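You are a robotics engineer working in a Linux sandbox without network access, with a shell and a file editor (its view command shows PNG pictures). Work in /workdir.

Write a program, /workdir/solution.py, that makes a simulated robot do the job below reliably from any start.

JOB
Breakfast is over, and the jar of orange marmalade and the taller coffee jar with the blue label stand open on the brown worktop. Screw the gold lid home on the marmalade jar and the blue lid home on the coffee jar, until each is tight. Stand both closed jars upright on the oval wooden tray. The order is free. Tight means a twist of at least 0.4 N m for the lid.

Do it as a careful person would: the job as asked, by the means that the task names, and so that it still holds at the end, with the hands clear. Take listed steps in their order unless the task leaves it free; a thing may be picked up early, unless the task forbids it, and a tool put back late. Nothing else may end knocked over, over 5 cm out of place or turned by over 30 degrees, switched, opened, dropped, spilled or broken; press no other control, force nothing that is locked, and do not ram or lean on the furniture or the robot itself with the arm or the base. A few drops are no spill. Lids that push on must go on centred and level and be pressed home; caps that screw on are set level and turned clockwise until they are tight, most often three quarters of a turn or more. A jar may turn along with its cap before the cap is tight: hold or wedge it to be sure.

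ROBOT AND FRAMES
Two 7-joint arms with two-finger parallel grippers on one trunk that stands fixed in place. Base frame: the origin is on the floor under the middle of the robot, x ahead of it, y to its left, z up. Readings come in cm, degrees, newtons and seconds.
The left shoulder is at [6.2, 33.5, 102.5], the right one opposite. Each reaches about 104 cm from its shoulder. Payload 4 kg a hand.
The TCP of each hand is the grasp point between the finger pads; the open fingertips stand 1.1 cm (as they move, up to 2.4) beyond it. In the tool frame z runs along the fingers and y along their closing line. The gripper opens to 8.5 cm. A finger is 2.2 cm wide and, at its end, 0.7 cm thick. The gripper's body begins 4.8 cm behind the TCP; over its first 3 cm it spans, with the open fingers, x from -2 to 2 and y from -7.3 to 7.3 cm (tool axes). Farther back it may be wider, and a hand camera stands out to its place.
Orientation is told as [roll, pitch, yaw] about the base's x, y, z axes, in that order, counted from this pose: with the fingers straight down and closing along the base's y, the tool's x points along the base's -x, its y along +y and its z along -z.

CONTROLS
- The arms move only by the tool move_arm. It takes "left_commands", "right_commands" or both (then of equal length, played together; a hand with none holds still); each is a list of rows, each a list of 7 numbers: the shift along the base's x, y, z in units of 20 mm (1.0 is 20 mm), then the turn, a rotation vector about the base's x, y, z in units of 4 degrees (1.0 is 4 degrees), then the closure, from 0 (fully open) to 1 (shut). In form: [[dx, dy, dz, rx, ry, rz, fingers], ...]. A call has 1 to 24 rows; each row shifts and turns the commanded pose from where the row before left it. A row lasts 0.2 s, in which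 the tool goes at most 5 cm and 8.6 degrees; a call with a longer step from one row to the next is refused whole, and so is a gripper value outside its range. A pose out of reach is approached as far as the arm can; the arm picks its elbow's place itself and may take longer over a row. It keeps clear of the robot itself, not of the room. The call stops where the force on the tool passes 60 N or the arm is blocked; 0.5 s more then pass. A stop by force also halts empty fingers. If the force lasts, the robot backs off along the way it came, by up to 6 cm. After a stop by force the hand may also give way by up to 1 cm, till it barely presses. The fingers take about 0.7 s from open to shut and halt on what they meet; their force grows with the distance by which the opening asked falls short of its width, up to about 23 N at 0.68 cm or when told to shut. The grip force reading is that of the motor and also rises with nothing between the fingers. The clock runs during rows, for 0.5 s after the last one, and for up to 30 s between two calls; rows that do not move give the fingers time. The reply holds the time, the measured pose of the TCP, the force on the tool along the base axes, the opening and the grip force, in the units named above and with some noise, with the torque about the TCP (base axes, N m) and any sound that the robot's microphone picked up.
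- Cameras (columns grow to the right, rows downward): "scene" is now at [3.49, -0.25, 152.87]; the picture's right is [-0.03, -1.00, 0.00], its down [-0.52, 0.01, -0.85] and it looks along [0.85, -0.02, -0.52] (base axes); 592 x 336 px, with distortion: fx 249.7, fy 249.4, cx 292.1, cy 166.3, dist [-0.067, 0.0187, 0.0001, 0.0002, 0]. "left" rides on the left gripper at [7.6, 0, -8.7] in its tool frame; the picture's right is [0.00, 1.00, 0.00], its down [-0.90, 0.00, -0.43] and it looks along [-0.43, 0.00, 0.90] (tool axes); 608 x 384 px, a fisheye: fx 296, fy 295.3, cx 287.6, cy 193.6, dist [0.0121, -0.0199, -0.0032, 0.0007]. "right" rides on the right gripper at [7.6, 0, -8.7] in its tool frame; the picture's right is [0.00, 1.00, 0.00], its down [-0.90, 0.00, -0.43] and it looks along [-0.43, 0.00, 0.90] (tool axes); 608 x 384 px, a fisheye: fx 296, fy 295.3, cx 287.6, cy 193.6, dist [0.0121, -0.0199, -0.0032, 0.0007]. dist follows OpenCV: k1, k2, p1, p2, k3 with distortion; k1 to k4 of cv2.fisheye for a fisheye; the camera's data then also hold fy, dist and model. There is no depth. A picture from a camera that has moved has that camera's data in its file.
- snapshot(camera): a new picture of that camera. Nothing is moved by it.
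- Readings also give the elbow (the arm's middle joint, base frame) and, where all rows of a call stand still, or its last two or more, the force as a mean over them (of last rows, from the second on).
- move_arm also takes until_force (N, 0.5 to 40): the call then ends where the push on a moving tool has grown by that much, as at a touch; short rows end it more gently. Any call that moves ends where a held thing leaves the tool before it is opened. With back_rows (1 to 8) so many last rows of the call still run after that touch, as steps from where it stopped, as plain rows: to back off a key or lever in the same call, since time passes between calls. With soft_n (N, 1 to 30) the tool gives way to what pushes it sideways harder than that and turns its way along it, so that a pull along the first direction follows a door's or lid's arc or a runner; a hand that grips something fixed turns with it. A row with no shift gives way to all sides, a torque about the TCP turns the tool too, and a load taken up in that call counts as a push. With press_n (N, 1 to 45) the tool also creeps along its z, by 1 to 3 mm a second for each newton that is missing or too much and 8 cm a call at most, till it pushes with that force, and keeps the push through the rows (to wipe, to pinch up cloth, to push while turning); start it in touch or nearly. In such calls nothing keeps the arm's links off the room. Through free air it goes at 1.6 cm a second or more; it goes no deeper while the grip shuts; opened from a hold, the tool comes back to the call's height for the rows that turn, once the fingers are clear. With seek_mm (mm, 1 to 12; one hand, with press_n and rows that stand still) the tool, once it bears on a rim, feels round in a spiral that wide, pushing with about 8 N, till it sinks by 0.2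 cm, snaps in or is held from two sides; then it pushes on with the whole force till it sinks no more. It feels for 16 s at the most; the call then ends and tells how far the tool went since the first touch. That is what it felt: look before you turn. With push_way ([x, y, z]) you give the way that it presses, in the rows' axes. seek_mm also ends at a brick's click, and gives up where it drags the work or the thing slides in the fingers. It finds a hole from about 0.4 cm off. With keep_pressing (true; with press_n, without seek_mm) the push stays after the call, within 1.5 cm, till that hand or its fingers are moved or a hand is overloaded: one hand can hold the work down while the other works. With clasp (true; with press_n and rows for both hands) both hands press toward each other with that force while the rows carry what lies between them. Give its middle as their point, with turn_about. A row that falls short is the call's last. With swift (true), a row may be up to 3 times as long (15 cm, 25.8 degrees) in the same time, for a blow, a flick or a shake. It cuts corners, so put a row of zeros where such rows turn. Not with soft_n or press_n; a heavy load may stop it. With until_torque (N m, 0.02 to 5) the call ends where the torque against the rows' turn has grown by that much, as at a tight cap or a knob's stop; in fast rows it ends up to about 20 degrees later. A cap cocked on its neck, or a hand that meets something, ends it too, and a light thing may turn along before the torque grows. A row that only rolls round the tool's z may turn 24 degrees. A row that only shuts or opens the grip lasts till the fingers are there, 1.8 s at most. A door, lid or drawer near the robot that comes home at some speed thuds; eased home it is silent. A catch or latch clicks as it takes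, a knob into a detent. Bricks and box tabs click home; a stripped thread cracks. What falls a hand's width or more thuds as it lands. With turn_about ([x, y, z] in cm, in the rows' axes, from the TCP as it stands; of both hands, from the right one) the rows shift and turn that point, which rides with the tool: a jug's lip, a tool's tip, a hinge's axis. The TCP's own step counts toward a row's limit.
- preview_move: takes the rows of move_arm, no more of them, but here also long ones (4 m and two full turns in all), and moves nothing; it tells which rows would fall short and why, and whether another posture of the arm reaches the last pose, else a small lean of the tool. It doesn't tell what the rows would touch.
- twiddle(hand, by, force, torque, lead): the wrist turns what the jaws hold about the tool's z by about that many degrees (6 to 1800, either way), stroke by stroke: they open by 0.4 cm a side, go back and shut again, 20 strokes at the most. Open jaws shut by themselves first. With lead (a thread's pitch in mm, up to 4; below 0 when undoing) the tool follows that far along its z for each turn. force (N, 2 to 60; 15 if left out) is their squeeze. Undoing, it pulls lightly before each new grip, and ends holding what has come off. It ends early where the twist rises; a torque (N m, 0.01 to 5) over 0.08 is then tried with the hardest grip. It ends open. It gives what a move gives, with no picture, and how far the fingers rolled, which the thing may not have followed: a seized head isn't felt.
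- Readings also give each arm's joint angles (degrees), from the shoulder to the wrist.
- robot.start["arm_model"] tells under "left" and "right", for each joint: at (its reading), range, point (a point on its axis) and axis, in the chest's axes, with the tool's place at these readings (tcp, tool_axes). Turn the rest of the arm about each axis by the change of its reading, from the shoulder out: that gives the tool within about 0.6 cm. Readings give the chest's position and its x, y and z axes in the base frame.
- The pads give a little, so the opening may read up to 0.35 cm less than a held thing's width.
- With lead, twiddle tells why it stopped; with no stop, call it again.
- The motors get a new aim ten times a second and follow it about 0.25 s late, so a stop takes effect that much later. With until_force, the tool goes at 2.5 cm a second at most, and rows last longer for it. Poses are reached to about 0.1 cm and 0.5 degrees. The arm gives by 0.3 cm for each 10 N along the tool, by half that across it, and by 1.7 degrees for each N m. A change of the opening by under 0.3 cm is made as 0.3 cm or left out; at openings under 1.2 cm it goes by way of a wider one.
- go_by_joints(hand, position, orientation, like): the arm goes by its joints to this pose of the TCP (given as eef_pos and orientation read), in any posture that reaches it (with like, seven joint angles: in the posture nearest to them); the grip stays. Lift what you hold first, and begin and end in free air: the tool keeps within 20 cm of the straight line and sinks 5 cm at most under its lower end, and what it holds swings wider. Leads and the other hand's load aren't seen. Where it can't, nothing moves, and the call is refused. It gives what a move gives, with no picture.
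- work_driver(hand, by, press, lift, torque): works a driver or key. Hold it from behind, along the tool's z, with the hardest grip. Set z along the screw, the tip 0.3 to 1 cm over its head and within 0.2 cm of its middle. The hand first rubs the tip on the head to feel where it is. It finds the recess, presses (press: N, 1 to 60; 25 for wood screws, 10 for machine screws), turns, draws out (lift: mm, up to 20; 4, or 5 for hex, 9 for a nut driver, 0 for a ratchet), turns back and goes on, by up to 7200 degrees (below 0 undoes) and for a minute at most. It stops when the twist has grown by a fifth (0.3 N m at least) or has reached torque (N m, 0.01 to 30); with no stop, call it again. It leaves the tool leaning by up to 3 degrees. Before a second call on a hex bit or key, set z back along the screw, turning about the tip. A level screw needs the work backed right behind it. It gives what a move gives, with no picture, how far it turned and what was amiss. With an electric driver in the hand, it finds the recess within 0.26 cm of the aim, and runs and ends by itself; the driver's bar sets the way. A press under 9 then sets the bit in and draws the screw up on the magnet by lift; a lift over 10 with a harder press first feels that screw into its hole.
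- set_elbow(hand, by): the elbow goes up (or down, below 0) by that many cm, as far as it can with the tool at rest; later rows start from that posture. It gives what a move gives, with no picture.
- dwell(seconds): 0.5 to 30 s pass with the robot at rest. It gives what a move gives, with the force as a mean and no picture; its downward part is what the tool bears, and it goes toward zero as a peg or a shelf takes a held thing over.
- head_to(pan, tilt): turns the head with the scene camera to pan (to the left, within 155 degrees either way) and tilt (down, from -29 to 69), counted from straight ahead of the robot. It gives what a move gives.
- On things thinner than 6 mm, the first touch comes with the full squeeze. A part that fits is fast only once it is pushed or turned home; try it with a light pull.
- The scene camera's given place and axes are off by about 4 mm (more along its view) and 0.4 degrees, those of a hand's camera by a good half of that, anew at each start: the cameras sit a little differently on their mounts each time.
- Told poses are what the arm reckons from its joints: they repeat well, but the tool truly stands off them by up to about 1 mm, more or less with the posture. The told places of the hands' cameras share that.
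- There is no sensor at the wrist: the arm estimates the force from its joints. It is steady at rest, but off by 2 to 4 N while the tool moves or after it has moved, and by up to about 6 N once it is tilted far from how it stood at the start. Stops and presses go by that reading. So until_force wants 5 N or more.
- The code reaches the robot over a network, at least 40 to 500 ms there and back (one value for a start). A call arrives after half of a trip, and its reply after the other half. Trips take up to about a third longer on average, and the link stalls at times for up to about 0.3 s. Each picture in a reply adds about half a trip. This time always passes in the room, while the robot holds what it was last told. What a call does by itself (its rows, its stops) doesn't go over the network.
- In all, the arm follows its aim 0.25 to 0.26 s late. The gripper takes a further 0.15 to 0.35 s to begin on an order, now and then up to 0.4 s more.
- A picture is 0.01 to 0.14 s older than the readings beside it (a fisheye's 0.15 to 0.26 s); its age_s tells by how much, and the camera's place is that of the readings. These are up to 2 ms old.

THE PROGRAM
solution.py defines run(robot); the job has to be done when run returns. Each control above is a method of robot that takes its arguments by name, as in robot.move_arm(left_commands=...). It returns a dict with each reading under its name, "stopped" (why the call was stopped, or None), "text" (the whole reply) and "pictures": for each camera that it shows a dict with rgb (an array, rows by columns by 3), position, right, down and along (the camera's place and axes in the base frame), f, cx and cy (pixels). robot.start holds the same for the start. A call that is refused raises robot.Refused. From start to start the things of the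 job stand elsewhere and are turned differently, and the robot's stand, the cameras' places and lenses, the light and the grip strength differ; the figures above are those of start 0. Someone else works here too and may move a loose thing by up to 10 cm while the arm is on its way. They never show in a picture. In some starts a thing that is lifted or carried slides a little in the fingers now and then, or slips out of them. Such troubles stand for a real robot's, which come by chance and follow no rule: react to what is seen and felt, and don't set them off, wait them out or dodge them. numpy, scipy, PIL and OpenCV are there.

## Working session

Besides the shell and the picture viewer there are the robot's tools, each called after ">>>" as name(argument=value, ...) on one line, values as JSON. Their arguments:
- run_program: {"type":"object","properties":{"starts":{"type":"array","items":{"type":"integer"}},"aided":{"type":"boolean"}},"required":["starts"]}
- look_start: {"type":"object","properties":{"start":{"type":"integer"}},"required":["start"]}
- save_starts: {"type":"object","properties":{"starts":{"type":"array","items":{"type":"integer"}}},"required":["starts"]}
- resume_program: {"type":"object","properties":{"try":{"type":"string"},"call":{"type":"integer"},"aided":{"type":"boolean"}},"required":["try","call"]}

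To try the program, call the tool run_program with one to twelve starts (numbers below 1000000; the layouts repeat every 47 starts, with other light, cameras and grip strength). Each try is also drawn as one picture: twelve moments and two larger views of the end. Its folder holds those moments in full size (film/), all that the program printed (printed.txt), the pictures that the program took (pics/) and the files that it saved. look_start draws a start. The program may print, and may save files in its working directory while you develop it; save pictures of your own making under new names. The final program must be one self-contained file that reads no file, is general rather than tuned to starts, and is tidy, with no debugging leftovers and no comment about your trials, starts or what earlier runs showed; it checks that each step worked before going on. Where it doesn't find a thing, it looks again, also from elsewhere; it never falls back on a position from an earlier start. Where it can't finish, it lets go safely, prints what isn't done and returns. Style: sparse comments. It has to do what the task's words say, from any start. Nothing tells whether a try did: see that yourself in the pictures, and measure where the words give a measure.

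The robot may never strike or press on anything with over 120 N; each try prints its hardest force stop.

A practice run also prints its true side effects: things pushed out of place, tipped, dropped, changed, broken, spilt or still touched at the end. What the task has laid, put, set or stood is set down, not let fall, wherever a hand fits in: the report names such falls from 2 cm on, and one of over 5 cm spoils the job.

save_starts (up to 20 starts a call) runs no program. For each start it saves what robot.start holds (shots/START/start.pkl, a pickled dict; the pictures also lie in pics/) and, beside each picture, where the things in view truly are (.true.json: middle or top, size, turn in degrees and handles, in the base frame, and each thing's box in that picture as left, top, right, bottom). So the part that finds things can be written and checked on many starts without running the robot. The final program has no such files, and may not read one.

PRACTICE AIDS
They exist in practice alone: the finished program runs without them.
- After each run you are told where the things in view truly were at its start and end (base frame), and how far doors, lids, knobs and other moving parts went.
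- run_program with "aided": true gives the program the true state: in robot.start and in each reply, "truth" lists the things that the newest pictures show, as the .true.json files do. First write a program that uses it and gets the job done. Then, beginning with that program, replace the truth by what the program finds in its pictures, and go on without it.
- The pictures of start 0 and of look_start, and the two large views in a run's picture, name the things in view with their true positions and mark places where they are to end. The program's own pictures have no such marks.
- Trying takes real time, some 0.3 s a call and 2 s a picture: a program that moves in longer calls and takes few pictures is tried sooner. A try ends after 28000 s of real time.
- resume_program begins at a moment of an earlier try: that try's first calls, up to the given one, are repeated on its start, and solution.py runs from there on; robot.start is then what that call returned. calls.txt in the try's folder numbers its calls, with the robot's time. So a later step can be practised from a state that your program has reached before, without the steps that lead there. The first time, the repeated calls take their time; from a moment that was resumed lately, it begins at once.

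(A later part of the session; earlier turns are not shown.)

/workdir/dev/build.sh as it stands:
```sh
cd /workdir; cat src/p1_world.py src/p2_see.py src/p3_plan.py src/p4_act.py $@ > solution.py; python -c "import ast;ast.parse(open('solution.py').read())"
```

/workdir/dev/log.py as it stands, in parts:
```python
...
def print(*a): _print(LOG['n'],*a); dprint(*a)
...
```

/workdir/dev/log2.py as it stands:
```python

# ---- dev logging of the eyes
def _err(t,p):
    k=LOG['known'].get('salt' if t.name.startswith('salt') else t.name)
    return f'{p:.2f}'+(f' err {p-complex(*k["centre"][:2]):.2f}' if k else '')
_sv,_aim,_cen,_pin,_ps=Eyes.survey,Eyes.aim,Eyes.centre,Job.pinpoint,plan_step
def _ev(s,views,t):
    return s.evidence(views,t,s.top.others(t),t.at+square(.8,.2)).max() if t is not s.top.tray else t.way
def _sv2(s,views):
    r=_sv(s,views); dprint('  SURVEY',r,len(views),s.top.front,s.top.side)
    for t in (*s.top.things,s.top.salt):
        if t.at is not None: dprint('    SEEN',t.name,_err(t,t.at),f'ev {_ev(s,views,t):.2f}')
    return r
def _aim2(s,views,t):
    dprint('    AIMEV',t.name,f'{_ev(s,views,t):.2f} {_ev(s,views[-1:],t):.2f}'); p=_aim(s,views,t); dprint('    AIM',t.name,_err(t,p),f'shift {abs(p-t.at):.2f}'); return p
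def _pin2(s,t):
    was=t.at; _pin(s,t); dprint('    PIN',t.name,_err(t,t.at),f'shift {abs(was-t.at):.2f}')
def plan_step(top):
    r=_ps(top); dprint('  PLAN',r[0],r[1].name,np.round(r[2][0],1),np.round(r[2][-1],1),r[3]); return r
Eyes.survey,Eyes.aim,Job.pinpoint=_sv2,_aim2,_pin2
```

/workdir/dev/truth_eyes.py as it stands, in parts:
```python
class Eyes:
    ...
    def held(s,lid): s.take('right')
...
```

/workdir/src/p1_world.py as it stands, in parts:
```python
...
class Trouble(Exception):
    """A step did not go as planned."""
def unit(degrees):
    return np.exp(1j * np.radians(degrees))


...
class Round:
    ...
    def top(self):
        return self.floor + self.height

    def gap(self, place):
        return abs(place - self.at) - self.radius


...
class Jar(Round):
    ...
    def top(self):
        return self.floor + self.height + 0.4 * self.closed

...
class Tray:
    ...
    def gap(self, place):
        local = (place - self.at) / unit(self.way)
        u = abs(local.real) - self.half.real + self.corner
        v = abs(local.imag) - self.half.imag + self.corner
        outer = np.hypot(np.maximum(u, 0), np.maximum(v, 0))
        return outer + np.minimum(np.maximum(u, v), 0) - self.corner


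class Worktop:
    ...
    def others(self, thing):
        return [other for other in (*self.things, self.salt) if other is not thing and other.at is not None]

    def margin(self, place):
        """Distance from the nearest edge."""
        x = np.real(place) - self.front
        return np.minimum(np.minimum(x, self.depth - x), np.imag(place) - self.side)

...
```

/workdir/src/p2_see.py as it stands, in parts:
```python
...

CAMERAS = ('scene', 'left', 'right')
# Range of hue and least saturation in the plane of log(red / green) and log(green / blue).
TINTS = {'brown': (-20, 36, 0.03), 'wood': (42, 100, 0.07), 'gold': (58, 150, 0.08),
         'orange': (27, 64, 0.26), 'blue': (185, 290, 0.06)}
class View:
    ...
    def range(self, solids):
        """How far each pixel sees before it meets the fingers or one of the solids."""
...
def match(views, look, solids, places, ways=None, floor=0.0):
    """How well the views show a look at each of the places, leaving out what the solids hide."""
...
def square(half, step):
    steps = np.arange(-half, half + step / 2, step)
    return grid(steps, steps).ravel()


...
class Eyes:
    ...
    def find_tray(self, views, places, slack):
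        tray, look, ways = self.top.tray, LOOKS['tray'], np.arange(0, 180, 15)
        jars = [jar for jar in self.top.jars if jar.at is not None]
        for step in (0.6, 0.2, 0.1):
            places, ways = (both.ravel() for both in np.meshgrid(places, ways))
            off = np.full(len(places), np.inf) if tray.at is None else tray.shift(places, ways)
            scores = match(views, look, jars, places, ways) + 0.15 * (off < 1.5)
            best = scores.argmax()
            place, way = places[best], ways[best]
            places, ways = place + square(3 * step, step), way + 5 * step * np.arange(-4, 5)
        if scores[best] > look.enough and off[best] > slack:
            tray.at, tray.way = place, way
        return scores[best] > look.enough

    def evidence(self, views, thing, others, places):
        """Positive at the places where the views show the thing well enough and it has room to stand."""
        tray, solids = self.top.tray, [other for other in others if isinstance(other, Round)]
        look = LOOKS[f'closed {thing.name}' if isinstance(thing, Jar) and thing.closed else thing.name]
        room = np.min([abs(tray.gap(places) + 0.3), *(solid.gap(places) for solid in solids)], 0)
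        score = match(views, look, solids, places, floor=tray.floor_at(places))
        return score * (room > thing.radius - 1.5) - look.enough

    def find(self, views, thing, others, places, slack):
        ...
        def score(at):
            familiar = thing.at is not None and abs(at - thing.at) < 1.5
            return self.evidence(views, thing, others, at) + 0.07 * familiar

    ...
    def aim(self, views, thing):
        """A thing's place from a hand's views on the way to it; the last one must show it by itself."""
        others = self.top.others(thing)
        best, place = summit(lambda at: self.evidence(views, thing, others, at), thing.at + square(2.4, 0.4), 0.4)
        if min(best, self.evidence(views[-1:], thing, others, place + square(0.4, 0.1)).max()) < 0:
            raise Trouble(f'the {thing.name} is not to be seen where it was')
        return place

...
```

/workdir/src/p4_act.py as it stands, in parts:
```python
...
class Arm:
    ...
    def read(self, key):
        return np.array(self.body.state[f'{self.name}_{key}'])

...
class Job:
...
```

View /workdir/dev/m.png

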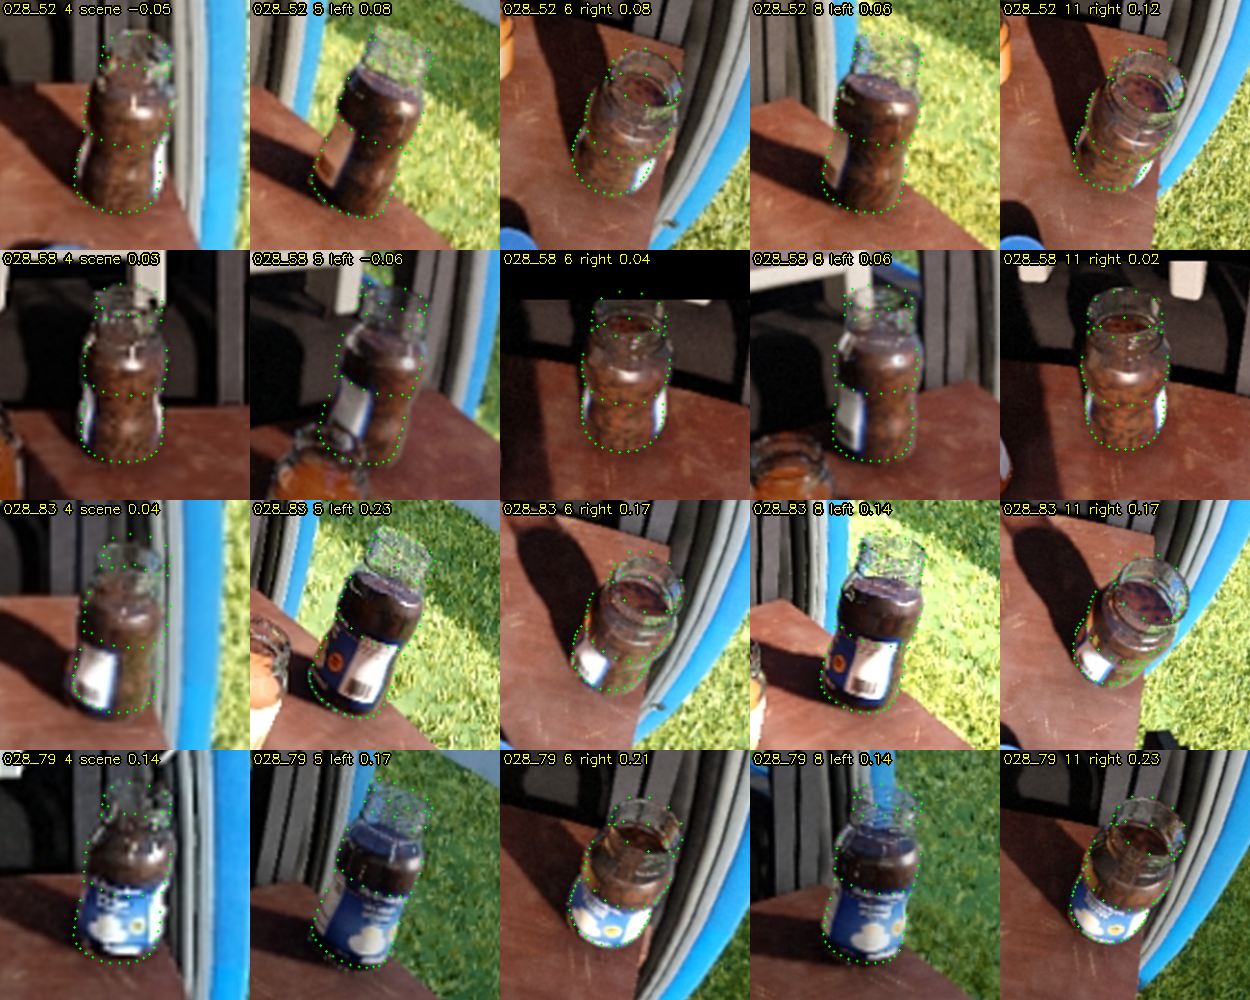

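```bash
cd /workdir; python - <<'E'
p='src/p2_see.py'; s=open(p).read()
s=s.replace('''CAMERAS = ('scene', 'left', 'right')
''','''CAMERAS = ('scene', 'left', 'right')
FAMILIAR = 0.07            # head start of the place where a thing is expected
''')
s=s.replace('''        return score * (room > thing.radius - 1.5) - look.enough
''','''        needed = look.enough * min(1, 1.3 - 0.06 * len(views))      # many views may each be fainter
        return score * (room > thing.radius - 1.5) - needed
''')
s=s.replace("+ 0.07 * familiar","+ FAMILIAR * familiar")
s=s.replace("place + square(0.4, 0.1)).max()) < 0:","place + square(0.4, 0.1)).max()) < -FAMILIAR:")
s=s.replace("+ 0.15 * (off < 1.5)","+ 2 * FAMILIAR * (off < 1.5)")
open(p,'w').write(s)
E
cat > dev/hooks.py <<'E'

# ---- dev fault injection
H={'plan':0,'watch':0,'seat':0}
_rng=np.random.default_rng(3)
_ps2=plan_step
def plan_step(top):
    H['plan']+=1
    if H['plan'] in (1,6):
        t=_ps2(top)[1]
        for _ in range(200):
            p=t.at+_rng.uniform(5,10)*unit(_rng.uniform(0,360))
            if top.margin(p)>t.radius+1 and min(o.gap(p) for o in top.others(t))>t.radius+1.5:
                print('HOOK belief',t.name,t.at,'->',p); t.at=p; break
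    return _ps2(top)
_w=Eyes.watch
def _w2(s,held=None):
    if isinstance(held,Jar) and not H['watch']:
        H['watch']=1; o=[j for j in s.top.open_jars if j is not held][0].lid; o.at=held.at; print('HOOK lid at destination'); raise Trouble('fake move')
    return _w(s,held)
Eyes.watch=_w2
_seat=Job.seat
def _seat2(s,lid,on_rim):
    H['seat']+=1
    if H['seat']==1: print('HOOK seat fails'); raise Trouble('fake seat')
    _seat(s,lid,on_rim)
    if H['seat'] in (2,4): print('HOOK thread fails'); H['travel']=lid.travel; lid.travel+=1
    if H['seat'] in (3,5): pass
def _seat3(s,lid,on_rim):
    if 'travel' in H: lid.travel=H.pop('travel')
    _seat2(s,lid,on_rim)
Job.seat=_seat3
E
bash dev/build.sh dev/log.py dev/log2.py dev/hooks.py
```

```text
(no output)
```

>>> run_program(starts=[61,62,63], aided=true)

```text
start 61: the program ran to its end; ended at 505 s after 299 calls; force stops 0; side effects: none; picture: runs/029_start61/film.png
truly, at the start (base frame, cm): orange marmalade jar middle [88.0, -9.0, 89.9], turned -45.0 degrees; oval wooden tray middle [87.2, 13.6, 85.6], turned 101.0 degrees; coffee jar middle [87.2, -21.2, 92.9], turned 14.0 degrees; lid middle [67.0, -19.0, 86.1], turned -90.0 degrees; lid middle [68.0, -6.0, 85.5], turned -90.0 degrees
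truly, at the end (base frame, cm): orange marmalade jar middle [93.2, 15.1, 90.5], turned -48.0 degrees; oval wooden tray middle [87.2, 13.6, 85.6], turned 101.0 degrees; coffee jar middle [81.0, 12.3, 93.5], turned 30.0 degrees; lid middle [81.0, 12.3, 100.7], turned -107.0 degrees; salt shaker middle [61.4, 46.0, 89.2], turned -90.0 degrees; lid middle [93.2, 15.1, 95.3], turned 138.0 degrees; sliding worktop middle [79.7, -1.1, 83.7], slid to 0.0 (shut 0.0, open 30.5)
truly, parts that move: sliding worktop slides from 0 (shut) to 305 (open) mm: 0 at the start, 0 to 0.1 on the way, 0 at the end; passenger headrest slides from 0 (shut) to 60 (open) mm: -0 at the start, -0 to -0 on the way, -0 at the end; narrow seat headrest slides from 0 (shut) to 60 (open) mm: -0 at the start, -0 to -0 on the way, -0 at the end; plate drawer slides from 0 (shut) to 300 (open) mm: 0 at the start, 0 to 0 on the way, 0 at the end
12 HOOK belief marmalade jar (88.2-8.81666666666667j) -> (80.36732319398791-13.262329331295536j)
16 Setback: the marmalade jar has moved.
40 HOOK lid at destination
44 Setback: fake move.
90 HOOK seat fails
93 Setback: fake seat.
146 HOOK thread fails
193 HOOK belief coffee jar (87.55833333333332-21.06666666666667j) -> (82.56354181639331-18.835076460877396j)
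197 Setback: the coffee jar has moved.
252 HOOK thread fails
299 The gold lid is tight; the marmalade jar stands on the tray.
299 The blue lid is tight; the coffee jar stands on the tray.

start 62: the program ran to its end; ended at 549 s after 338 calls; force stops 0; side effects: none; picture: runs/029_start62/film.png
truly, at the start (base frame, cm): orange marmalade jar middle [82.3, -7.8, 89.9], turned 86.0 degrees; oval wooden tray middle [86.4, 15.5, 85.6], turned 178.0 degrees; coffee jar middle [88.6, -18.6, 92.9], turned 54.0 degrees; lid middle [68.0, -6.0, 85.5], turned -90.0 degrees
truly, at the end (base frame, cm): orange marmalade jar middle [86.6, 21.5, 90.5], turned 84.0 degrees; oval wooden tray middle [86.4, 15.5, 85.6], turned 178.0 degrees; coffee jar middle [83.7, 8.1, 93.5], turned 58.0 degrees; lid middle [83.7, 8.1, 100.7], turned -117.0 degrees; lid middle [86.6, 21.5, 95.3], turned 169.0 degrees; salt shaker middle [79.0, 51.8, 89.2], turned -90.0 degrees; sliding worktop middle [79.7, -1.1, 83.7], slid to 0.0 (shut 0.0, open 30.5)
truly, parts that move: sliding worktop slides from 0 (shut) to 305 (open) mm: 0 at the start, 0 to 0 on the way, 0 at the end; passenger headrest slides from 0 (shut) to 60 (open) mm: -0 at the start, -0 to -0 on the way, -0 at the end; plate drawer slides from 0 (shut) to 300 (open) mm: 0 at the start, 0 to 0 on the way, 0 at the end; narrow seat headrest slides from 0 (shut) to 60 (open) mm: -0 at the start, -0 to -0 on the way, -0 at the end; cutlery drawer slides from 0 (shut) to 300 (open) mm: 0 at the start, 0 to 0 on the way, 0 at the end
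12 HOOK belief marmalade jar (82.28333333333335-7.583333333333336j) -> (74.45065652732126-12.028995997962202j)
16 Setback: the marmalade jar has moved.
40 HOOK lid at destination
44 Setback: fake move.
97 HOOK seat fails
100 Setback: fake seat.
163 HOOK thread fails
226 HOOK belief coffee jar (88.40833333333335-18.258333333333336j) -> (83.41354181639333-16.026743127544062j)
230 Setback: the coffee jar has moved.
289 HOOK thread fails
338 The gold lid is tight; the marmalade jar stands on the tray.
338 The blue lid is tight; the coffee jar stands on the tray.

start 63: the program ran to its end; ended at 565 s after 343 calls; force stops 0; side effects: none; picture: runs/029_start63/film.png
truly, at the start (base frame, cm): orange marmalade jar middle [93.6, -11.6, 89.9], turned 25.0 degrees; oval wooden tray middle [79.0, 13.0, 85.6], turned -90.0 degrees; coffee jar middle [76.9, -19.0, 92.9], turned -80.0 degrees; lid middle [68.0, -6.0, 85.5], turned -90.0 degrees; lid middle [67.0, -19.0, 86.1], turned -90.0 degrees
truly, at the end (base frame, cm): orange marmalade jar middle [73.1, 13.1, 90.5], turned 27.0 degrees; oval wooden tray middle [79.0, 13.0, 85.6], turned -90.0 degrees; coffee jar middle [85.0, 12.7, 93.5], turned -19.0 degrees; lid middle [73.1, 13.1, 95.3], turned 141.0 degrees; lid middle [85.0, 12.7, 100.7], turned 113.0 degrees; salt shaker middle [69.9, 46.0, 89.2], turned -90.0 degrees; sliding worktop middle [79.7, -1.1, 83.7], slid to 0.01 (shut 0.0, open 30.5)
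truly, parts that move: sliding worktop slides from 0 (shut) to 305 (open) mm: 0 at the start, 0 to 0.1 on the way, 0.1 at the end; passenger headrest slides from 0 (shut) to 60 (open) mm: -0 at the start, -0 to -0 on the way, -0 at the end; plate drawer slides from 0 (shut) to 300 (open) mm: 0 at the start, 0 to 0 on the way, 0 at the end; narrow seat headrest slides from 0 (shut) to 60 (open) mm: -0 at the start, -0 to -0 on the way, -0 at the end
12 HOOK belief blue lid (66.96666666666668-19.025000000000002j) -> (68.0387579626311-26.3030095853574j)
16 Setback: the blue lid has moved.
63 HOOK lid at destination
67 Setback: fake move.
121 HOOK seat fails
124 Setback: fake seat.
188 HOOK thread fails
210 HOOK belief coffee jar (65.2169818514459-27.00023502691896j) -> (70.9987348024073-23.28742131486861j)
214 Setback: the coffee jar has moved.
294 HOOK thread fails
343 The gold lid is tight; the marmalade jar stands on the tray.
343 The blue lid is tight; the coffee jar stands on the tray.
```

```bash
cd /workdir; grep -A22 "HOOK thread" runs/029_start61/log.txt | cut -c1-200 | head -50; python dev/scan.py 029 | head -3
```

```text
HOOK thread fails
        * gold lid [72.4, -26.8, 95.1] -> [72.3, -26.8, 94.8] tilt 0 yaw -177.0
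147  236.5 R move_ar turn<screw_on<close | 72.32 -26.81 96.42 -63.8 -0.0 F 1.3 0.7 6.0 Tz 0.07 -0.47 w 6.12 24.7 q 12 58 29 30 -24 96 -62 E 41 -26 125
        * gold lid [72.3, -26.8, 94.8] -> [72.4, -26.7, 95.1] tilt 0 yaw 57.0
148  241.9 R move_ar turn<screw_on<close | 72.33 -26.74 96.66 170.5 -0.5 F -0.6 -0.3 7.1 Tz 0.03 -0.17 w 6.12 24.9 q 4 56 -5 30 4 93 164 E 41 -31 126
        * gold lid [72.4, -26.7, 95.1] -> [72.4, -26.8, 96.1] tilt 1 yaw 42.0
149  243.5 R move_ar arrive<move<screw_on | 72.36 -26.79 97.73 155.9 0.2 F 2.0 0.1 1.7 Tz -0.02 -0.27 w 6.12 24.9 q 5 58 -3 25 3 97 150 E 42 -31 125
        * gold lid [72.4, -26.8, 96.1] -> [72.3, -26.8, 95.5] tilt 1 yaw 42.0
150  244.7 R move_ar arrive<move<seat | 72.29 -26.78 97.17 155.9 0.2 F 2.3 -0.6 1.3 Tz 0.0 -0.35 w 6.12 24.3 q 5 58 -3 27 3 96 150 E 41 -31 125
        * gold lid [72.3, -26.8, 95.5] -> [72.4, -26.8, 95.1] tilt 0 yaw 42.0
151  247.0 R move_ar lower<seat<_seat2 | 72.31 -26.78 96.66 155.9 0.5 F 1.0 0.0 1.1 Tz 0.04 -0.41 w 6.12 24.9 q 5 58 -3 27 3 96 150 E 42 -31 125 stopped in row 8 (right hand): the force on the tool ch
152  247.9 R move_ar lower<seat<_seat2 | 72.30 -26.78 96.66 155.9 0.4 F -0.5 -0.6 5.4 Tz 0.03 -0.41 w 6.12 24.5 q 5 58 -3 27 3 95 150 E 41 -31 125
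        * gold lid [72.3, -26.8, 95.1] -> [72.3, -26.8, 94.8] tilt 0 yaw -177.0
153  254.3 R move_ar turn<screw_on<close | 72.28 -26.80 96.41 -63.8 0.7 F 0.8 -0.6 6.2 Tz 0.0 -0.44 w 6.12 24.9 q 12 57 26 32 -21 94 -62 E 41 -26 125
        * marmalade jar [72.3, -26.8, 90.0] -> [72.3, -26.7, 90.0] tilt 0 yaw -56.0
        * gold lid [72.3, -26.8, 94.8] -> [72.3, -26.7, 94.8] tilt 0 yaw 131.0
154  268.5 R twiddle tighten<<genexpr><close | 72.38 -26.86 96.43 -54.7 0.5 F 0.5 -0.2 0.8 Tz -0.07 -0.53 w 7.59 0.1 q 11 57 23 31 -19 94 -54 E 41 -27 125 fingers rolled: 41.0 strokes: 2 stopped: the 
155  269.6 R move_ar grip<tighten<<genexpr> | 72.38 -26.86 96.44 -54.7 0.5 F 0.7 -0.3 0.6 Tz -0.07 -0.5 w 8.49 0.0 q 11 57 23 31 -19 94 -54 E 41 -27 125
156  271.5 R move_ar grip<tighten<<genexpr> | 72.37 -26.86 96.46 -54.7 0.5 F 0.6 -0.7 0.6 Tz -0.07 -0.41 w 6.07 24.6 q 11 57 23 30 -18 94 -54 E 41 -27 125
        * marmalade jar [72.3, -26.8, 90.0] -> [72.3, -26.8, 90.0] tilt 0 yaw -57.0
        * gold lid [72.3, -26.7, 94.8] -> [72.3, -26.8, 94.8] tilt 0 yaw 130.0
157  272.7 R move_ar tighten<<genexpr><close | 72.38 -26.89 96.46 -56.0 0.6 F 1.0 -3.8 0.4 Tz 0.77 -1.02 w 6.07 24.3 q 11 57 23 30 -19 94 -55 E 41 -27 125
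        * marmalade jar [72.3, -26.8, 90.0] -> [72.3, -26.8, 90.0] tilt 0 yaw -56.0
--
HOOK thread fails
253  419.0 R move_ar turn<screw_on<close | 64.52 -7.44 101.60 -45.7 0.1 F 2.2 -0.3 4.5 Tz 0.0 -0.42 w 6.49 24.7 q 30 52 24 32 -18 98 -63 E 35 -17 128
        * blue lid [64.5, -7.4, 100.2] -> [64.6, -7.4, 100.5] tilt 1 yaw 160.0
254  424.4 R move_ar turn<screw_on<close | 64.54 -7.38 101.88 188.4 -0.6 F -0.3 -1.6 7.7 Tz -0.04 -0.4 w 6.49 25.1 q 20 51 -15 33 12 96 160 E 37 -22 129
        * blue lid [64.6, -7.4, 100.5] -> [64.6, -7.4, 102.5] tilt 1 yaw 146.0
255  426.6 R move_ar arrive<move<screw_on | 64.58 -7.37 103.93 174.7 0.6 F 1.1 0.5 0.7 Tz 0.03 -0.5 w 6.49 24.7 q 21 54 -13 23 11 104 148 E 38 -21 127
        * blue lid [64.6, -7.4, 102.5] -> [64.6, -7.5, 102.0] tilt 1 yaw 146.0
256  427.8 R move_ar arrive<move<seat | 64.55 -7.48 103.45 174.7 0.5 F 1.6 -0.6 2.1 Tz 0.07 -0.52 w 6.49 24.7 q 21 53 -13 26 11 102 148 E 38 -22 128
        * blue lid [64.6, -7.5, 102.0] -> [64.5, -7.5, 101.1] tilt 2 yaw 147.0
257  430.0 R move_ar lower<seat<_seat2 | 64.51 -7.47 102.51 175.1 0.9 F 1.3 0.9 1.7 Tz 0.14 -0.5 w 6.49 24.8 q 20 53 -13 28 10 101 148 E 38 -22 128
        * blue lid [64.5, -7.5, 101.1] -> [64.5, -7.5, 100.5] tilt 0 yaw 147.0
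258  431.7 R move_ar lower<seat<_seat2 | 64.52 -7.46 101.86 175.3 1.1 F -0.9 -0.1 0.9 Tz 0.03 -0.37 w 6.49 24.4 q 20 53 -14 30 10 99 149 E 38 -22 128 stopped in row 6 (right hand): the force on the to
        * blue lid [64.5, -7.5, 100.5] -> [64.5, -7.6, 100.2] tilt 0 yaw -73.0
259  438.0 R move_ar turn<screw_on<close | 64.42 -7.54 101.60 -44.5 1.6 F 0.8 0.8 6.5 Tz 0.01 -0.52 w 6.49 24.4 q 30 50 20 34 -14 96 -63 E 35 -17 129
        * coffee jar [64.5, -7.5, 93.0] -> [64.5, -7.5, 93.0] tilt 0 yaw 9.0
        * blue lid [64.5, -7.6, 100.2] -> [64.5, -7.5, 100.2] tilt 0 yaw -128.0
260  452.8 R twiddle tighten<<genexpr><close | 64.25 -7.38 101.52 -42.1 1.4 F 1.5 -0.2 -0.4 Tz 0.07 -0.52 w 8.05 0.1 q 30 50 19 34 -13 96 -61 E 35 -17 129 fingers rolled: 41.0 strokes: 2 stopped: the 
261  454.0 R move_ar grip<tighten<<genexpr> | 64.36 -7.38 101.55 -42.1 1.4 F 1.0 0.3 0.0 Tz -0.01 -0.58 w 8.51 0.1 q 30 51 19 34 -13 96 -61 E 35 -17 129
        * blue lid [64.5, -7.5, 100.2] -> [64.5, -7.5, 100.2] tilt 0 yaw -127.0
262  456.1 R move_ar grip<tighten<<genexpr> | 64.36 -7.37 101.58 -42.1 1.4 F 0.8 0.4 0.1 Tz -0.05 -0.62 w 6.55 24.7 q 30 51 19 34 -13 96 -61 E 35 -17 129
        * coffee jar [64.5, -7.5, 92.9] -> [64.5, -7.5, 93.0] tilt 0 yaw 8.0
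        * blue lid [64.5, -7.5, 100.2] -> [64.5, -7.5, 100.2] tilt 0 yaw -129.0
263  457.2 R move_ar tighten<<genexpr><close | 64.36 -7.38 101.58 -43.5 1.4 F 1.1 0.8 0.9 Tz 0.69 -1.3 w 6.55 24.7 q 30 51 19 34 -13 97 -62 E 35 -17 129
029_start61 [3, 3] Setback: the marmalade jar has moved. Setback: fake move. Setback: fake seat. Setback: the coffee jar has moved.
029_start62 [10, 4] Setback: the marmalade jar has moved. Setback: fake move. Setback: fake seat. Setback: the coffee jar has moved.
029_start63 [4, 3] Setback: the blue lid has moved. Setback: fake move. Setback: fake seat. Setback: the coffee jar has moved.
```

```bash
cd /workdir; grep -hiE "sound|crack|thud|click" runs/02[4-9]_*/log.txt | cut -c1-260 | head; python - <<'E'
import glob,re,numpy as np
T=[]
for f in sorted(glob.glob('/workdir/runs/02[789]_*/log.txt')):
    cur=None
    for l in open(f):
        m=re.search(r'Tz (\S+) (\S+)',l)
        if 'twiddle' in l: cur=[]; T.append(cur)
        if m and 'tighten' in l and 'twiddle' not in l: cur.append(((float(m[1])-float(m[2]))/2,'grip<' in l))
out=[]
for c in T:
    i=[k for k,x in enumerate(c) if not x[1]]; base=c[i[0]-1][0]; out.append((round(max(c[k][0] for k in i)-base,2),len(i)))
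print(sorted(out))
E
```

```text
[(0.12, 10), (0.66, 3), (0.71, 1), (0.71, 1), (0.72, 1), (0.72, 1), (0.73, 1), (0.73, 1), (0.73, 2), (0.73, 4), (0.74, 1), (0.75, 1), (0.75, 2), (0.76, 1), (0.76, 2), (0.77, 2), (0.88, 2), (0.9, 2), (0.96, 2), (0.99, 2), (1.02, 2), (1.05, 2), (1.06, 3), (1.07, 2), (1.08, 2), (1.1, 2), (1.14, 2), (1.15, 2), (1.15, 2), (1.16, 2), (1.16, 2), (1.19, 2), (1.21, 2), (1.23, 2), (1.23, 2), (1.24, 2), (1.3, 2), (1.32, 3), (1.38, 2)]
```

```bash
cd /workdir; for f in runs/02[789]_*/log.txt; do n=$(grep -c twiddle $f); [ $n -gt 2 ] && echo $f; done; f=$(for f in runs/02[789]_*/log.txt; do n=$(grep -c twiddle $f); [ $n -gt 2 ] && echo $f; done | head -1); grep -E "seat|screw_on|tighten|\* " $f | grep -B8 -A32 twiddle | cut -c1-190 | awk 'NR<=90'
```

```text
runs/027_start48/log.txt
        * gold lid [64.1, -27.5, 99.6] -> [64.0, -27.6, 98.8] tilt 1 yaw 27.0
 56  115.1 R move_ar lower<seat<screw_on | 64.30 -27.73 96.84 155.9 -0.0 F -0.6 -0.4 -1.7 Tz -0.13 0.31 w 5.89 18.5 q 6 41 2 60 -2 78 152 E 34 -31 134
        * gold lid [64.0, -27.6, 98.8] -> [64.0, -27.6, 98.1] tilt 1 yaw 27.0
 57  116.3 R move_ar lower<seat<screw_on | 64.31 -27.73 96.19 156.0 -0.0 F -1.4 1.1 -0.3 Tz -0.09 0.3 w 5.89 18.6 q 6 42 2 61 -2 78 152 E 34 -31 134
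        * gold lid [64.0, -27.6, 98.1] -> [64.2, -27.5, 96.9] tilt 1 yaw -16.0
 58  118.6 R move_ar turn<screw_on<close | 64.34 -27.76 95.07 112.1 0.1 F -0.5 1.1 0.4 Tz -0.09 0.4 w 5.89 18.9 q 10 42 11 63 -8 75 112 E 34 -29 134 stopped in row 6 (right hand): the torque
        * marmalade jar [64.3, -27.6, 90.0] -> [64.3, -27.6, 90.0] tilt 0 yaw -174.0
        * gold lid [64.2, -27.5, 96.9] -> [64.3, -27.6, 95.1] tilt 0 yaw -179.0
 59  154.8 R twiddle tighten<<genexpr><close | 64.33 -27.53 95.28 -68.1 -0.2 F -0.9 0.7 -1.5 Tz -0.02 0.74 w 7.35 0.1 q 18 43 28 64 -20 77 -61 E 34 -24 133 fingers rolled: 540.0 strokes: 4
 60  156.2 R move_ar grip<tighten<<genexpr> | 64.33 -27.53 95.27 -68.1 -0.2 F -0.7 0.6 -1.5 Tz -0.02 0.7 w 8.53 0.2 q 18 43 28 64 -20 77 -61 E 34 -24 133
 61  158.3 R move_ar grip<tighten<<genexpr> | 64.31 -27.54 95.30 -68.2 -0.1 F -3.5 0.7 -0.5 Tz -0.05 0.72 w 6.08 20.7 q 18 43 28 64 -19 77 -61 E 34 -24 133
        * gold lid [64.3, -27.6, 95.1] -> [64.3, -27.6, 95.1] tilt 0 yaw 179.0
 62  159.8 R move_ar tighten<<genexpr><close | 64.29 -27.56 95.30 -70.3 -0.0 F -2.8 1.2 -0.4 Tz 0.02 0.62 w 6.08 20.6 q 19 43 28 64 -20 78 -63 E 34 -24 133
        * gold lid [64.3, -27.6, 95.1] -> [64.3, -27.6, 95.0] tilt 0 yaw 176.0
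 63  161.2 R move_ar tighten<<genexpr><close | 64.31 -27.57 95.29 -72.9 -0.1 F -3.3 0.3 0.3 Tz -0.01 0.51 w 6.08 20.7 q 19 43 29 63 -20 78 -65 E 34 -24 133
        * gold lid [64.3, -27.6, 95.0] -> [64.3, -27.6, 95.0] tilt 0 yaw 174.0
 64  162.7 R move_ar tighten<<genexpr><close | 64.32 -27.55 95.29 -75.3 -0.1 F -2.8 0.4 -0.5 Tz -0.05 0.53 w 6.08 21.0 q 19 43 30 63 -20 78 -68 E 34 -24 133
        * gold lid [64.3, -27.6, 95.0] -> [64.3, -27.6, 95.0] tilt 0 yaw 171.0
 65  164.1 R move_ar tighten<<genexpr><close | 64.32 -27.56 95.29 -77.6 -0.1 F -4.0 0.3 0.1 Tz -0.15 0.59 w 6.08 20.9 q 19 43 30 63 -21 78 -70 E 34 -24 133
        * gold lid [64.3, -27.6, 95.0] -> [64.3, -27.6, 95.0] tilt 0 yaw 169.0
 66  165.6 R move_ar tighten<<genexpr><close | 64.33 -27.56 95.29 -80.1 -0.1 F -2.9 0.6 -0.2 Tz -0.28 0.48 w 6.08 20.8 q 20 43 31 63 -21 78 -72 E 34 -24 133
        * gold lid [64.3, -27.6, 95.0] -> [64.3, -27.6, 95.0] tilt 0 yaw 166.0
 67  167.0 R move_ar tighten<<genexpr><close | 64.33 -27.55 95.29 -82.6 -0.1 F -3.6 1.1 -1.2 Tz -0.2 0.54 w 6.08 20.8 q 20 44 31 63 -22 78 -74 E 34 -24 133
        * gold lid [64.3, -27.6, 95.0] -> [64.3, -27.6, 95.0] tilt 0 yaw 164.0
 68  168.5 R move_ar tighten<<genexpr><close | 64.34 -27.55 95.29 -84.7 -0.1 F -4.3 1.5 -0.5 Tz -0.19 0.54 w 6.08 20.8 q 20 44 32 63 -22 78 -76 E 34 -24 133
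        * gold lid [64.3, -27.6, 95.0] -> [64.3, -27.6, 95.0] tilt 0 yaw 162.0
 69  169.9 R move_ar tighten<<genexpr><close | 64.30 -27.55 95.30 -87.4 -0.1 F -1.5 0.5 -0.9 Tz -0.13 0.51 w 6.08 21.0 q 20 44 32 64 -22 78 -78 E 34 -24 133
        * gold lid [64.3, -27.6, 95.0] -> [64.3, -27.6, 95.0] tilt 0 yaw 159.0
 70  171.3 R move_ar tighten<<genexpr><close | 64.32 -27.55 95.29 -89.6 -0.1 F -4.0 1.3 -1.4 Tz -0.09 0.63 w 6.08 20.6 q 20 44 33 63 -22 78 -80 E 34 -23 133
        * gold lid [64.3, -27.6, 95.0] -> [64.3, -27.6, 95.0] tilt 0 yaw 157.0
 71  172.8 R move_ar tighten<<genexpr><close | 64.34 -27.56 95.29 -92.3 -0.1 F -1.1 -0.4 -0.8 Tz -0.21 0.63 w 6.08 20.7 q 21 44 33 63 -23 79 -83 E 34 -23 133
 72  174.4 R move_ar grip<tighten<<genexpr> | 64.33 -27.55 95.28 -92.3 -0.1 F -0.5 0.0 -0.3 Tz -0.17 0.6 w 8.53 0.1 q 21 44 33 64 -23 78 -83 E 34 -23 133
        * marmalade jar [64.3, -27.6, 90.0] -> [64.3, -27.5, 90.0] tilt 0 yaw 177.0
        * gold lid [64.3, -27.6, 95.0] -> [64.3, -27.5, 94.8] tilt 0 yaw -94.0
 73  206.1 R twiddle tighten<<genexpr><close | 64.26 -27.59 95.17 -122.6 -0.6 F -1.2 0.8 -0.1 Tz -0.11 0.42 w 7.53 0.1 q 22 44 35 65 -24 78 -112 E 34 -23 133 fingers rolled: 231.0 strokes: 4
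 74  207.5 R move_ar grip<tighten<<genexpr> | 64.26 -27.59 95.16 -122.6 -0.6 F -1.2 0.9 -0.1 Tz -0.1 0.42 w 8.53 0.0 q 22 44 35 65 -24 78 -112 E 34 -23 133
 75  210.0 R move_ar turn<tighten<<genexpr> | 64.23 -27.61 95.21 -42.3 -0.2 F 0.1 1.2 0.3 Tz -0.2 0.41 w 8.53 0.0 q 13 42 16 63 -11 77 -40 E 34 -27 134
 76  212.1 R move_ar grip<tighten<<genexpr> | 64.26 -27.54 95.20 -42.4 -0.2 F 0.3 0.9 -0.7 Tz -0.15 0.48 w 6.04 20.8 q 13 42 16 63 -11 77 -40 E 34 -27 134
        * marmalade jar [64.3, -27.5, 90.0] -> [64.2, -27.5, 90.0] tilt 0 yaw 176.0
        * gold lid [64.3, -27.5, 94.8] -> [64.2, -27.5, 94.8] tilt 0 yaw -96.0
 77  213.6 R move_ar tighten<<genexpr><close | 64.24 -27.54 95.20 -43.8 -0.2 F -0.3 0.4 -0.9 Tz 0.46 -0.13 w 6.04 20.4 q 13 42 16 63 -12 77 -42 E 34 -27 134
        * gold lid [64.2, -27.5, 94.8] -> [64.2, -27.6, 94.8] tilt 0 yaw -97.0
 78  215.0 R move_ar tighten<<genexpr><close | 64.24 -27.56 95.20 -45.9 -0.3 F 0.4 0.1 -0.1 Tz 0.55 -0.25 w 6.04 20.4 q 13 42 17 63 -12 77 -43 E 34 -27 134
        * marmalade jar [64.2, -27.6, 90.0] -> [64.3, -27.5, 90.0] tilt 0 yaw 177.0
        * gold lid [64.2, -27.6, 94.8] -> [64.3, -27.5, 94.8] tilt 0 yaw -95.0
 79  216.6 R move_ar grip<tighten<<genexpr> | 64.24 -27.56 95.20 -47.4 -0.3 F -1.1 1.8 -1.4 Tz -0.16 0.47 w 8.53 0.0 q 13 42 17 63 -12 77 -45 E 34 -27 134
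        * marmalade jar [64.3, -27.5, 90.0] -> [79.0, -10.4, 90.0] tilt 0 yaw -161.0
        * gold lid [64.3, -27.5, 94.8] -> [79.0, -10.3, 94.8] tilt 0 yaw -74.0
        * marmalade jar [79.0, -10.4, 90.0] -> [85.2, 13.4, 92.1] tilt 1 yaw -147.0
        * gold lid [79.0, -10.3, 94.8] -> [85.2, 13.4, 96.9] tilt 1 yaw -60.0
        * marmalade jar [85.2, 13.4, 92.1] -> [85.4, 13.4, 90.5] tilt 0 yaw -148.0
        * gold lid [85.2, 13.4, 96.9] -> [85.4, 13.4, 95.4] tilt 0 yaw -60.0
        * coffee jar [85.6, -26.1, 93.0] -> [71.3, -8.3, 94.0] tilt 1 yaw 25.0
        * coffee jar [71.3, -8.3, 94.0] -> [64.4, -4.9, 94.2] tilt 1 yaw 24.0
        * coffee jar [64.4, -4.9, 94.2] -> [64.5, -4.9, 92.9] tilt 0 yaw 24.0
        * blue lid [67.0, -19.1, 86.1] -> [64.7, -12.4, 106.2] tilt 0 yaw 14.0
        * blue lid [64.7, -12.4, 106.2] -> [64.4, -4.9, 103.1] tilt 1 yaw 117.0
        * blue lid [64.4, -4.9, 103.1] -> [64.5, -4.9, 102.7] tilt 0 yaw 118.0
157  358.5 R move_ar arrive<move<seat | 64.56 -4.95 104.08 176.2 -0.1 F 1.0 0.4 -0.4 Tz -0.13 0.37 w 6.51 20.7 q 23 56 -15 18 13 106 148 E 38 -20 126
        * blue lid [64.5, -4.9, 102.7] -> [64.4, -4.9, 101.7] tilt 0 yaw 118.0
158  361.0 R move_ar lower<seat<screw_on | 64.53 -4.92 103.12 176.2 -0.1 F -0.6 0.7 -0.4 Tz -0.08 0.38 w 6.51 20.6 q 23 55 -15 22 13 104 148 E 38 -20 127
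        * blue lid [64.4, -4.9, 101.7] -> [64.4, -4.8, 100.5] tilt 0 yaw 118.0
159  363.0 R move_ar lower<seat<screw_on | 64.52 -4.87 101.84 176.2 -0.2 F -0.8 0.8 4.5 Tz 0.05 0.53 w 6.51 20.6 q 22 54 -15 26 13 100 147 E 38 -20 127
        * blue lid [64.4, -4.8, 100.5] -> [64.4, -4.9, 100.2] tilt 0 yaw -102.0
160  369.6 R move_ar turn<screw_on<close | 64.46 -4.94 101.62 -43.6 0.0 F -0.1 0.3 4.9 Tz -0.11 0.53 w 6.51 20.8 q 29 53 14 28 -11 99 -66 E 36 -17 128
        * coffee jar [64.4, -4.9, 93.0] -> [64.4, -4.9, 93.0] tilt 0 yaw 11.0
        * blue lid [64.4, -4.9, 100.2] -> [64.4, -4.9, 100.2] tilt 0 yaw -165.0
161  396.3 R twiddle tighten<<genexpr><close | 64.48 -5.02 101.43 40.6 -0.2 F -0.9 1.4 -1.0 Tz -0.15 0.51 w 8.09 0.1 q 26 54 1 27 -1 100 16 E 37 -19 127 fingers rolled: 90.0 strokes: 4 stopp
162  397.5 R move_ar grip<tighten<<genexpr> | 64.46 -5.02 101.44 40.5 -0.2 F -1.0 1.3 -1.0 Tz -0.15 0.49 w 8.53 0.2 q 26 54 1 27 -1 100 16 E 37 -19 127
163  399.7 R move_ar grip<tighten<<genexpr> | 64.44 -5.01 101.45 40.6 -0.2 F -0.1 1.4 1.4 Tz -0.15 0.55 w 6.45 21.1 q 26 54 1 27 -1 99 16 E 37 -19 127
        * coffee jar [64.4, -4.9, 92.9] -> [64.4, -5.0, 93.0] tilt 0 yaw 10.0
        * blue lid [64.4, -4.9, 100.1] -> [64.4, -5.0, 100.2] tilt 0 yaw -166.0
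164  401.1 R move_ar tighten<<genexpr><close | 64.44 -5.05 101.45 39.3 -0.2 F -0.4 -0.1 1.8 Tz 0.49 -0.13 w 6.45 20.8 q 26 54 1 27 -1 99 14 E 37 -19 127
        * coffee jar [64.4, -5.0, 93.0] -> [64.4, -5.0, 92.9] tilt 0 yaw 9.0
        * blue lid [64.4, -5.0, 100.2] -> [64.4, -5.0, 100.1] tilt 0 yaw -168.0
165  402.6 R move_ar tighten<<genexpr><close | 64.44 -5.06 101.45 37.6 -0.1 F 0.4 -0.4 -0.9 Tz 1.05 -0.7 w 6.45 20.7 q 26 54 2 28 -2 99 13 E 37 -19 127
        * coffee jar [64.4, -5.0, 92.9] -> [64.4, -4.9, 93.0] tilt 0 yaw 11.0
        * blue lid [64.4, -5.0, 100.1] -> [64.4, -4.9, 100.1] tilt 0 yaw -166.0
166  404.2 R move_ar grip<tighten<<genexpr> | 64.52 -5.08 101.35 35.5 -0.1 F -0.5 0.3 -1.0 Tz -0.18 0.45 w 8.53 0.0 q 26 54 2 27 -2 99 11 E 37 -19 127
        * coffee jar [64.4, -4.9, 92.9] -> [72.6, 9.5, 96.6] tilt 0 yaw 25.0
        * blue lid [64.4, -4.9, 100.1] -> [72.5, 9.5, 103.8] tilt 0 yaw -152.0
        * coffee jar [72.6, 9.5, 96.6] -> [73.4, 13.1, 96.7] tilt 0 yaw 28.0
        * blue lid [72.5, 9.5, 103.8] -> [73.4, 13.1, 103.9] tilt 0 yaw -148.0
        * coffee jar [73.4, 13.1, 96.6] -> [73.5, 13.0, 93.9] tilt 9 yaw 29.0
        * blue lid [73.4, 13.1, 103.8] -> [74.5, 12.8, 101.0] tilt 9 yaw -148.0
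        * coffee jar [73.5, 13.0, 93.9] -> [72.3, 13.3, 93.5] tilt 0 yaw 28.0
        * blue lid [74.5, 12.8, 101.0] -> [72.3, 13.3, 100.7] tilt 0 yaw -148.0
```

```bash
cd /workdir; grep -n "" runs/027_start48/log.txt | sed -n '/^[0-9]*: 46 /,/^[0-9]*: 57 /p' | cut -c1-210
```

```text
61: 46   95.5 R move_ar arrive<move<approach | 68.07 -6.19 93.04 39.5 -0.1 F -0.2 1.5 -1.0 Tz -0.05 0.31 w 8.53 0.0 q 28 60 20 31 -17 91 22 E 38 -16 124
62: 47   95.5 snap scene watch<approach<close
63: 48   95.5 snap left watch<approach<close
64: 49   95.5 snap right watch<approach<close
65:    AIMEV gold lid 0.68 0.49
66:    AIM gold lid 67.74-5.94j err -0.26+0.06j shift 0.36
67: 50   99.1 R move_ar arrive<move<approach | 68.06 -6.09 89.09 38.9 -0.1 F -0.4 0.2 -1.2 Tz -0.02 0.31 w 8.53 0.0 q 30 60 22 37 -19 85 23 E 38 -16 123
68: 51  100.9 R move_ar arrive<move<approach | 68.01 -6.18 87.06 39.4 0.1 F -0.6 1.2 -0.3 Tz -0.12 0.31 w 8.53 0.0 q 29 61 21 40 -19 82 24 E 38 -15 123
69: 52  103.0 R move_ar grip<seize<close | 68.02 -6.19 87.11 39.4 0.2 F -0.4 1.4 -0.3 Tz -0.1 0.31 w 6.04 20.8 q 30 61 21 40 -19 82 24 E 38 -15 123
70:        * gold lid [68.0, -6.0, 85.5] -> [64.0, -23.9, 109.4] tilt 1 yaw 7.0
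71: 53  108.7 R move_ar arrive<move<close | 64.23 -24.14 107.48 135.0 -0.2 F -0.1 0.3 -0.5 Tz -0.22 0.34 w 5.89 18.1 q 11 41 6 42 -4 97 128 E 33 -28 134
72:        * gold lid [64.0, -23.9, 109.4] -> [64.2, -27.4, 100.1] tilt 1 yaw 27.0
73: 54  111.1 R move_ar arrive<move<close | 64.46 -27.62 98.17 155.4 -0.0 F -1.4 0.1 -0.4 Tz -0.17 0.31 w 5.89 18.8 q 6 41 3 58 -2 81 151 E 34 -30 134
74:        * gold lid [64.2, -27.4, 100.1] -> [64.1, -27.5, 99.6] tilt 1 yaw 27.0
75: 55  112.6 R move_ar arrive<move<seat | 64.32 -27.70 97.66 155.9 0.1 F -0.9 -0.2 0.3 Tz -0.11 0.3 w 5.89 18.5 q 6 41 2 59 -2 80 152 E 34 -30 134
76:        * gold lid [64.1, -27.5, 99.6] -> [64.0, -27.6, 98.8] tilt 1 yaw 27.0
77: 56  115.1 R move_ar lower<seat<screw_on | 64.30 -27.73 96.84 155.9 -0.0 F -0.6 -0.4 -1.7 Tz -0.13 0.31 w 5.89 18.5 q 6 41 2 60 -2 78 152 E 34 -31 134
78:        * gold lid [64.0, -27.6, 98.8] -> [64.0, -27.6, 98.1] tilt 1 yaw 27.0
79: 57  116.3 R move_ar lower<seat<screw_on | 64.31 -27.73 96.19 156.0 -0.0 F -1.4 1.1 -0.3 Tz -0.09 0.3 w 5.89 18.6 q 6 42 2 61 -2 78 152 E 34 -31 134
```

```bash
cd /workdir; cat > dev/lidslip.py <<'E'
import sys,glob,re,numpy as np
for d in sorted(sum((glob.glob(f'/workdir/runs/{p}_*') for p in sys.argv[1:]),[])):
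    pos={}; seq=[]; cur=None
    for l in open(d+'/log.txt'):
        m=re.match(r'\s+\* (\w+ lid) .* -> \[(.*)\] tilt (\S+)',l)
        if m: pos[m[1]]=(np.array(eval(m[2])),m[3]); cur=m[1]; continue
        m=re.match(r'\s*(\d+)\s+(\S+) R \S+ (\S*) \| (\S+) (\S+) (\S+) (\S+) (\S+) F .* w (\S+)',l)
        if m and cur and 5<float(m[9])<6.8 and 'tighten' not in m[3] and float(m[8])<8:
            p=np.array([float(m[i]) for i in (4,5,6)]); o=pos[cur][0]-p; o[2]+={'gold lid':1.55,'blue lid':1.3}[cur]
            lat=complex(*o[:2])/np.exp(1j*np.radians(float(m[7])))
            if abs(o[2])>.3 or abs(lat)>.45 or float(pos[cur][1])>3: seq.append(f'   {m[1]} {m[2]} {cur} {m[3][:24]} dz {o[2]:.1f} lat {lat:.1f} tilt {pos[cur][1]} w {m[9]}')
        if m: cur=None
    if seq: print(d[-11:]); print('\n'.join(seq[:9]))
E
python dev/lidslip.py 024 025 026 027 029; ls -d runs/02[4-9]_* | wc -l
```

```text
49Traceback (most recent call last):
  File "/workdir/dev/lidslip.py", line 4, in <module>
    for l in open(d+'/log.txt'):
             ~~~~^^^^^^^^^^^^^^
FileNotFoundError: [Errno 2] No such file or directory: '/workdir/runs/024_start10/log.txt'
```

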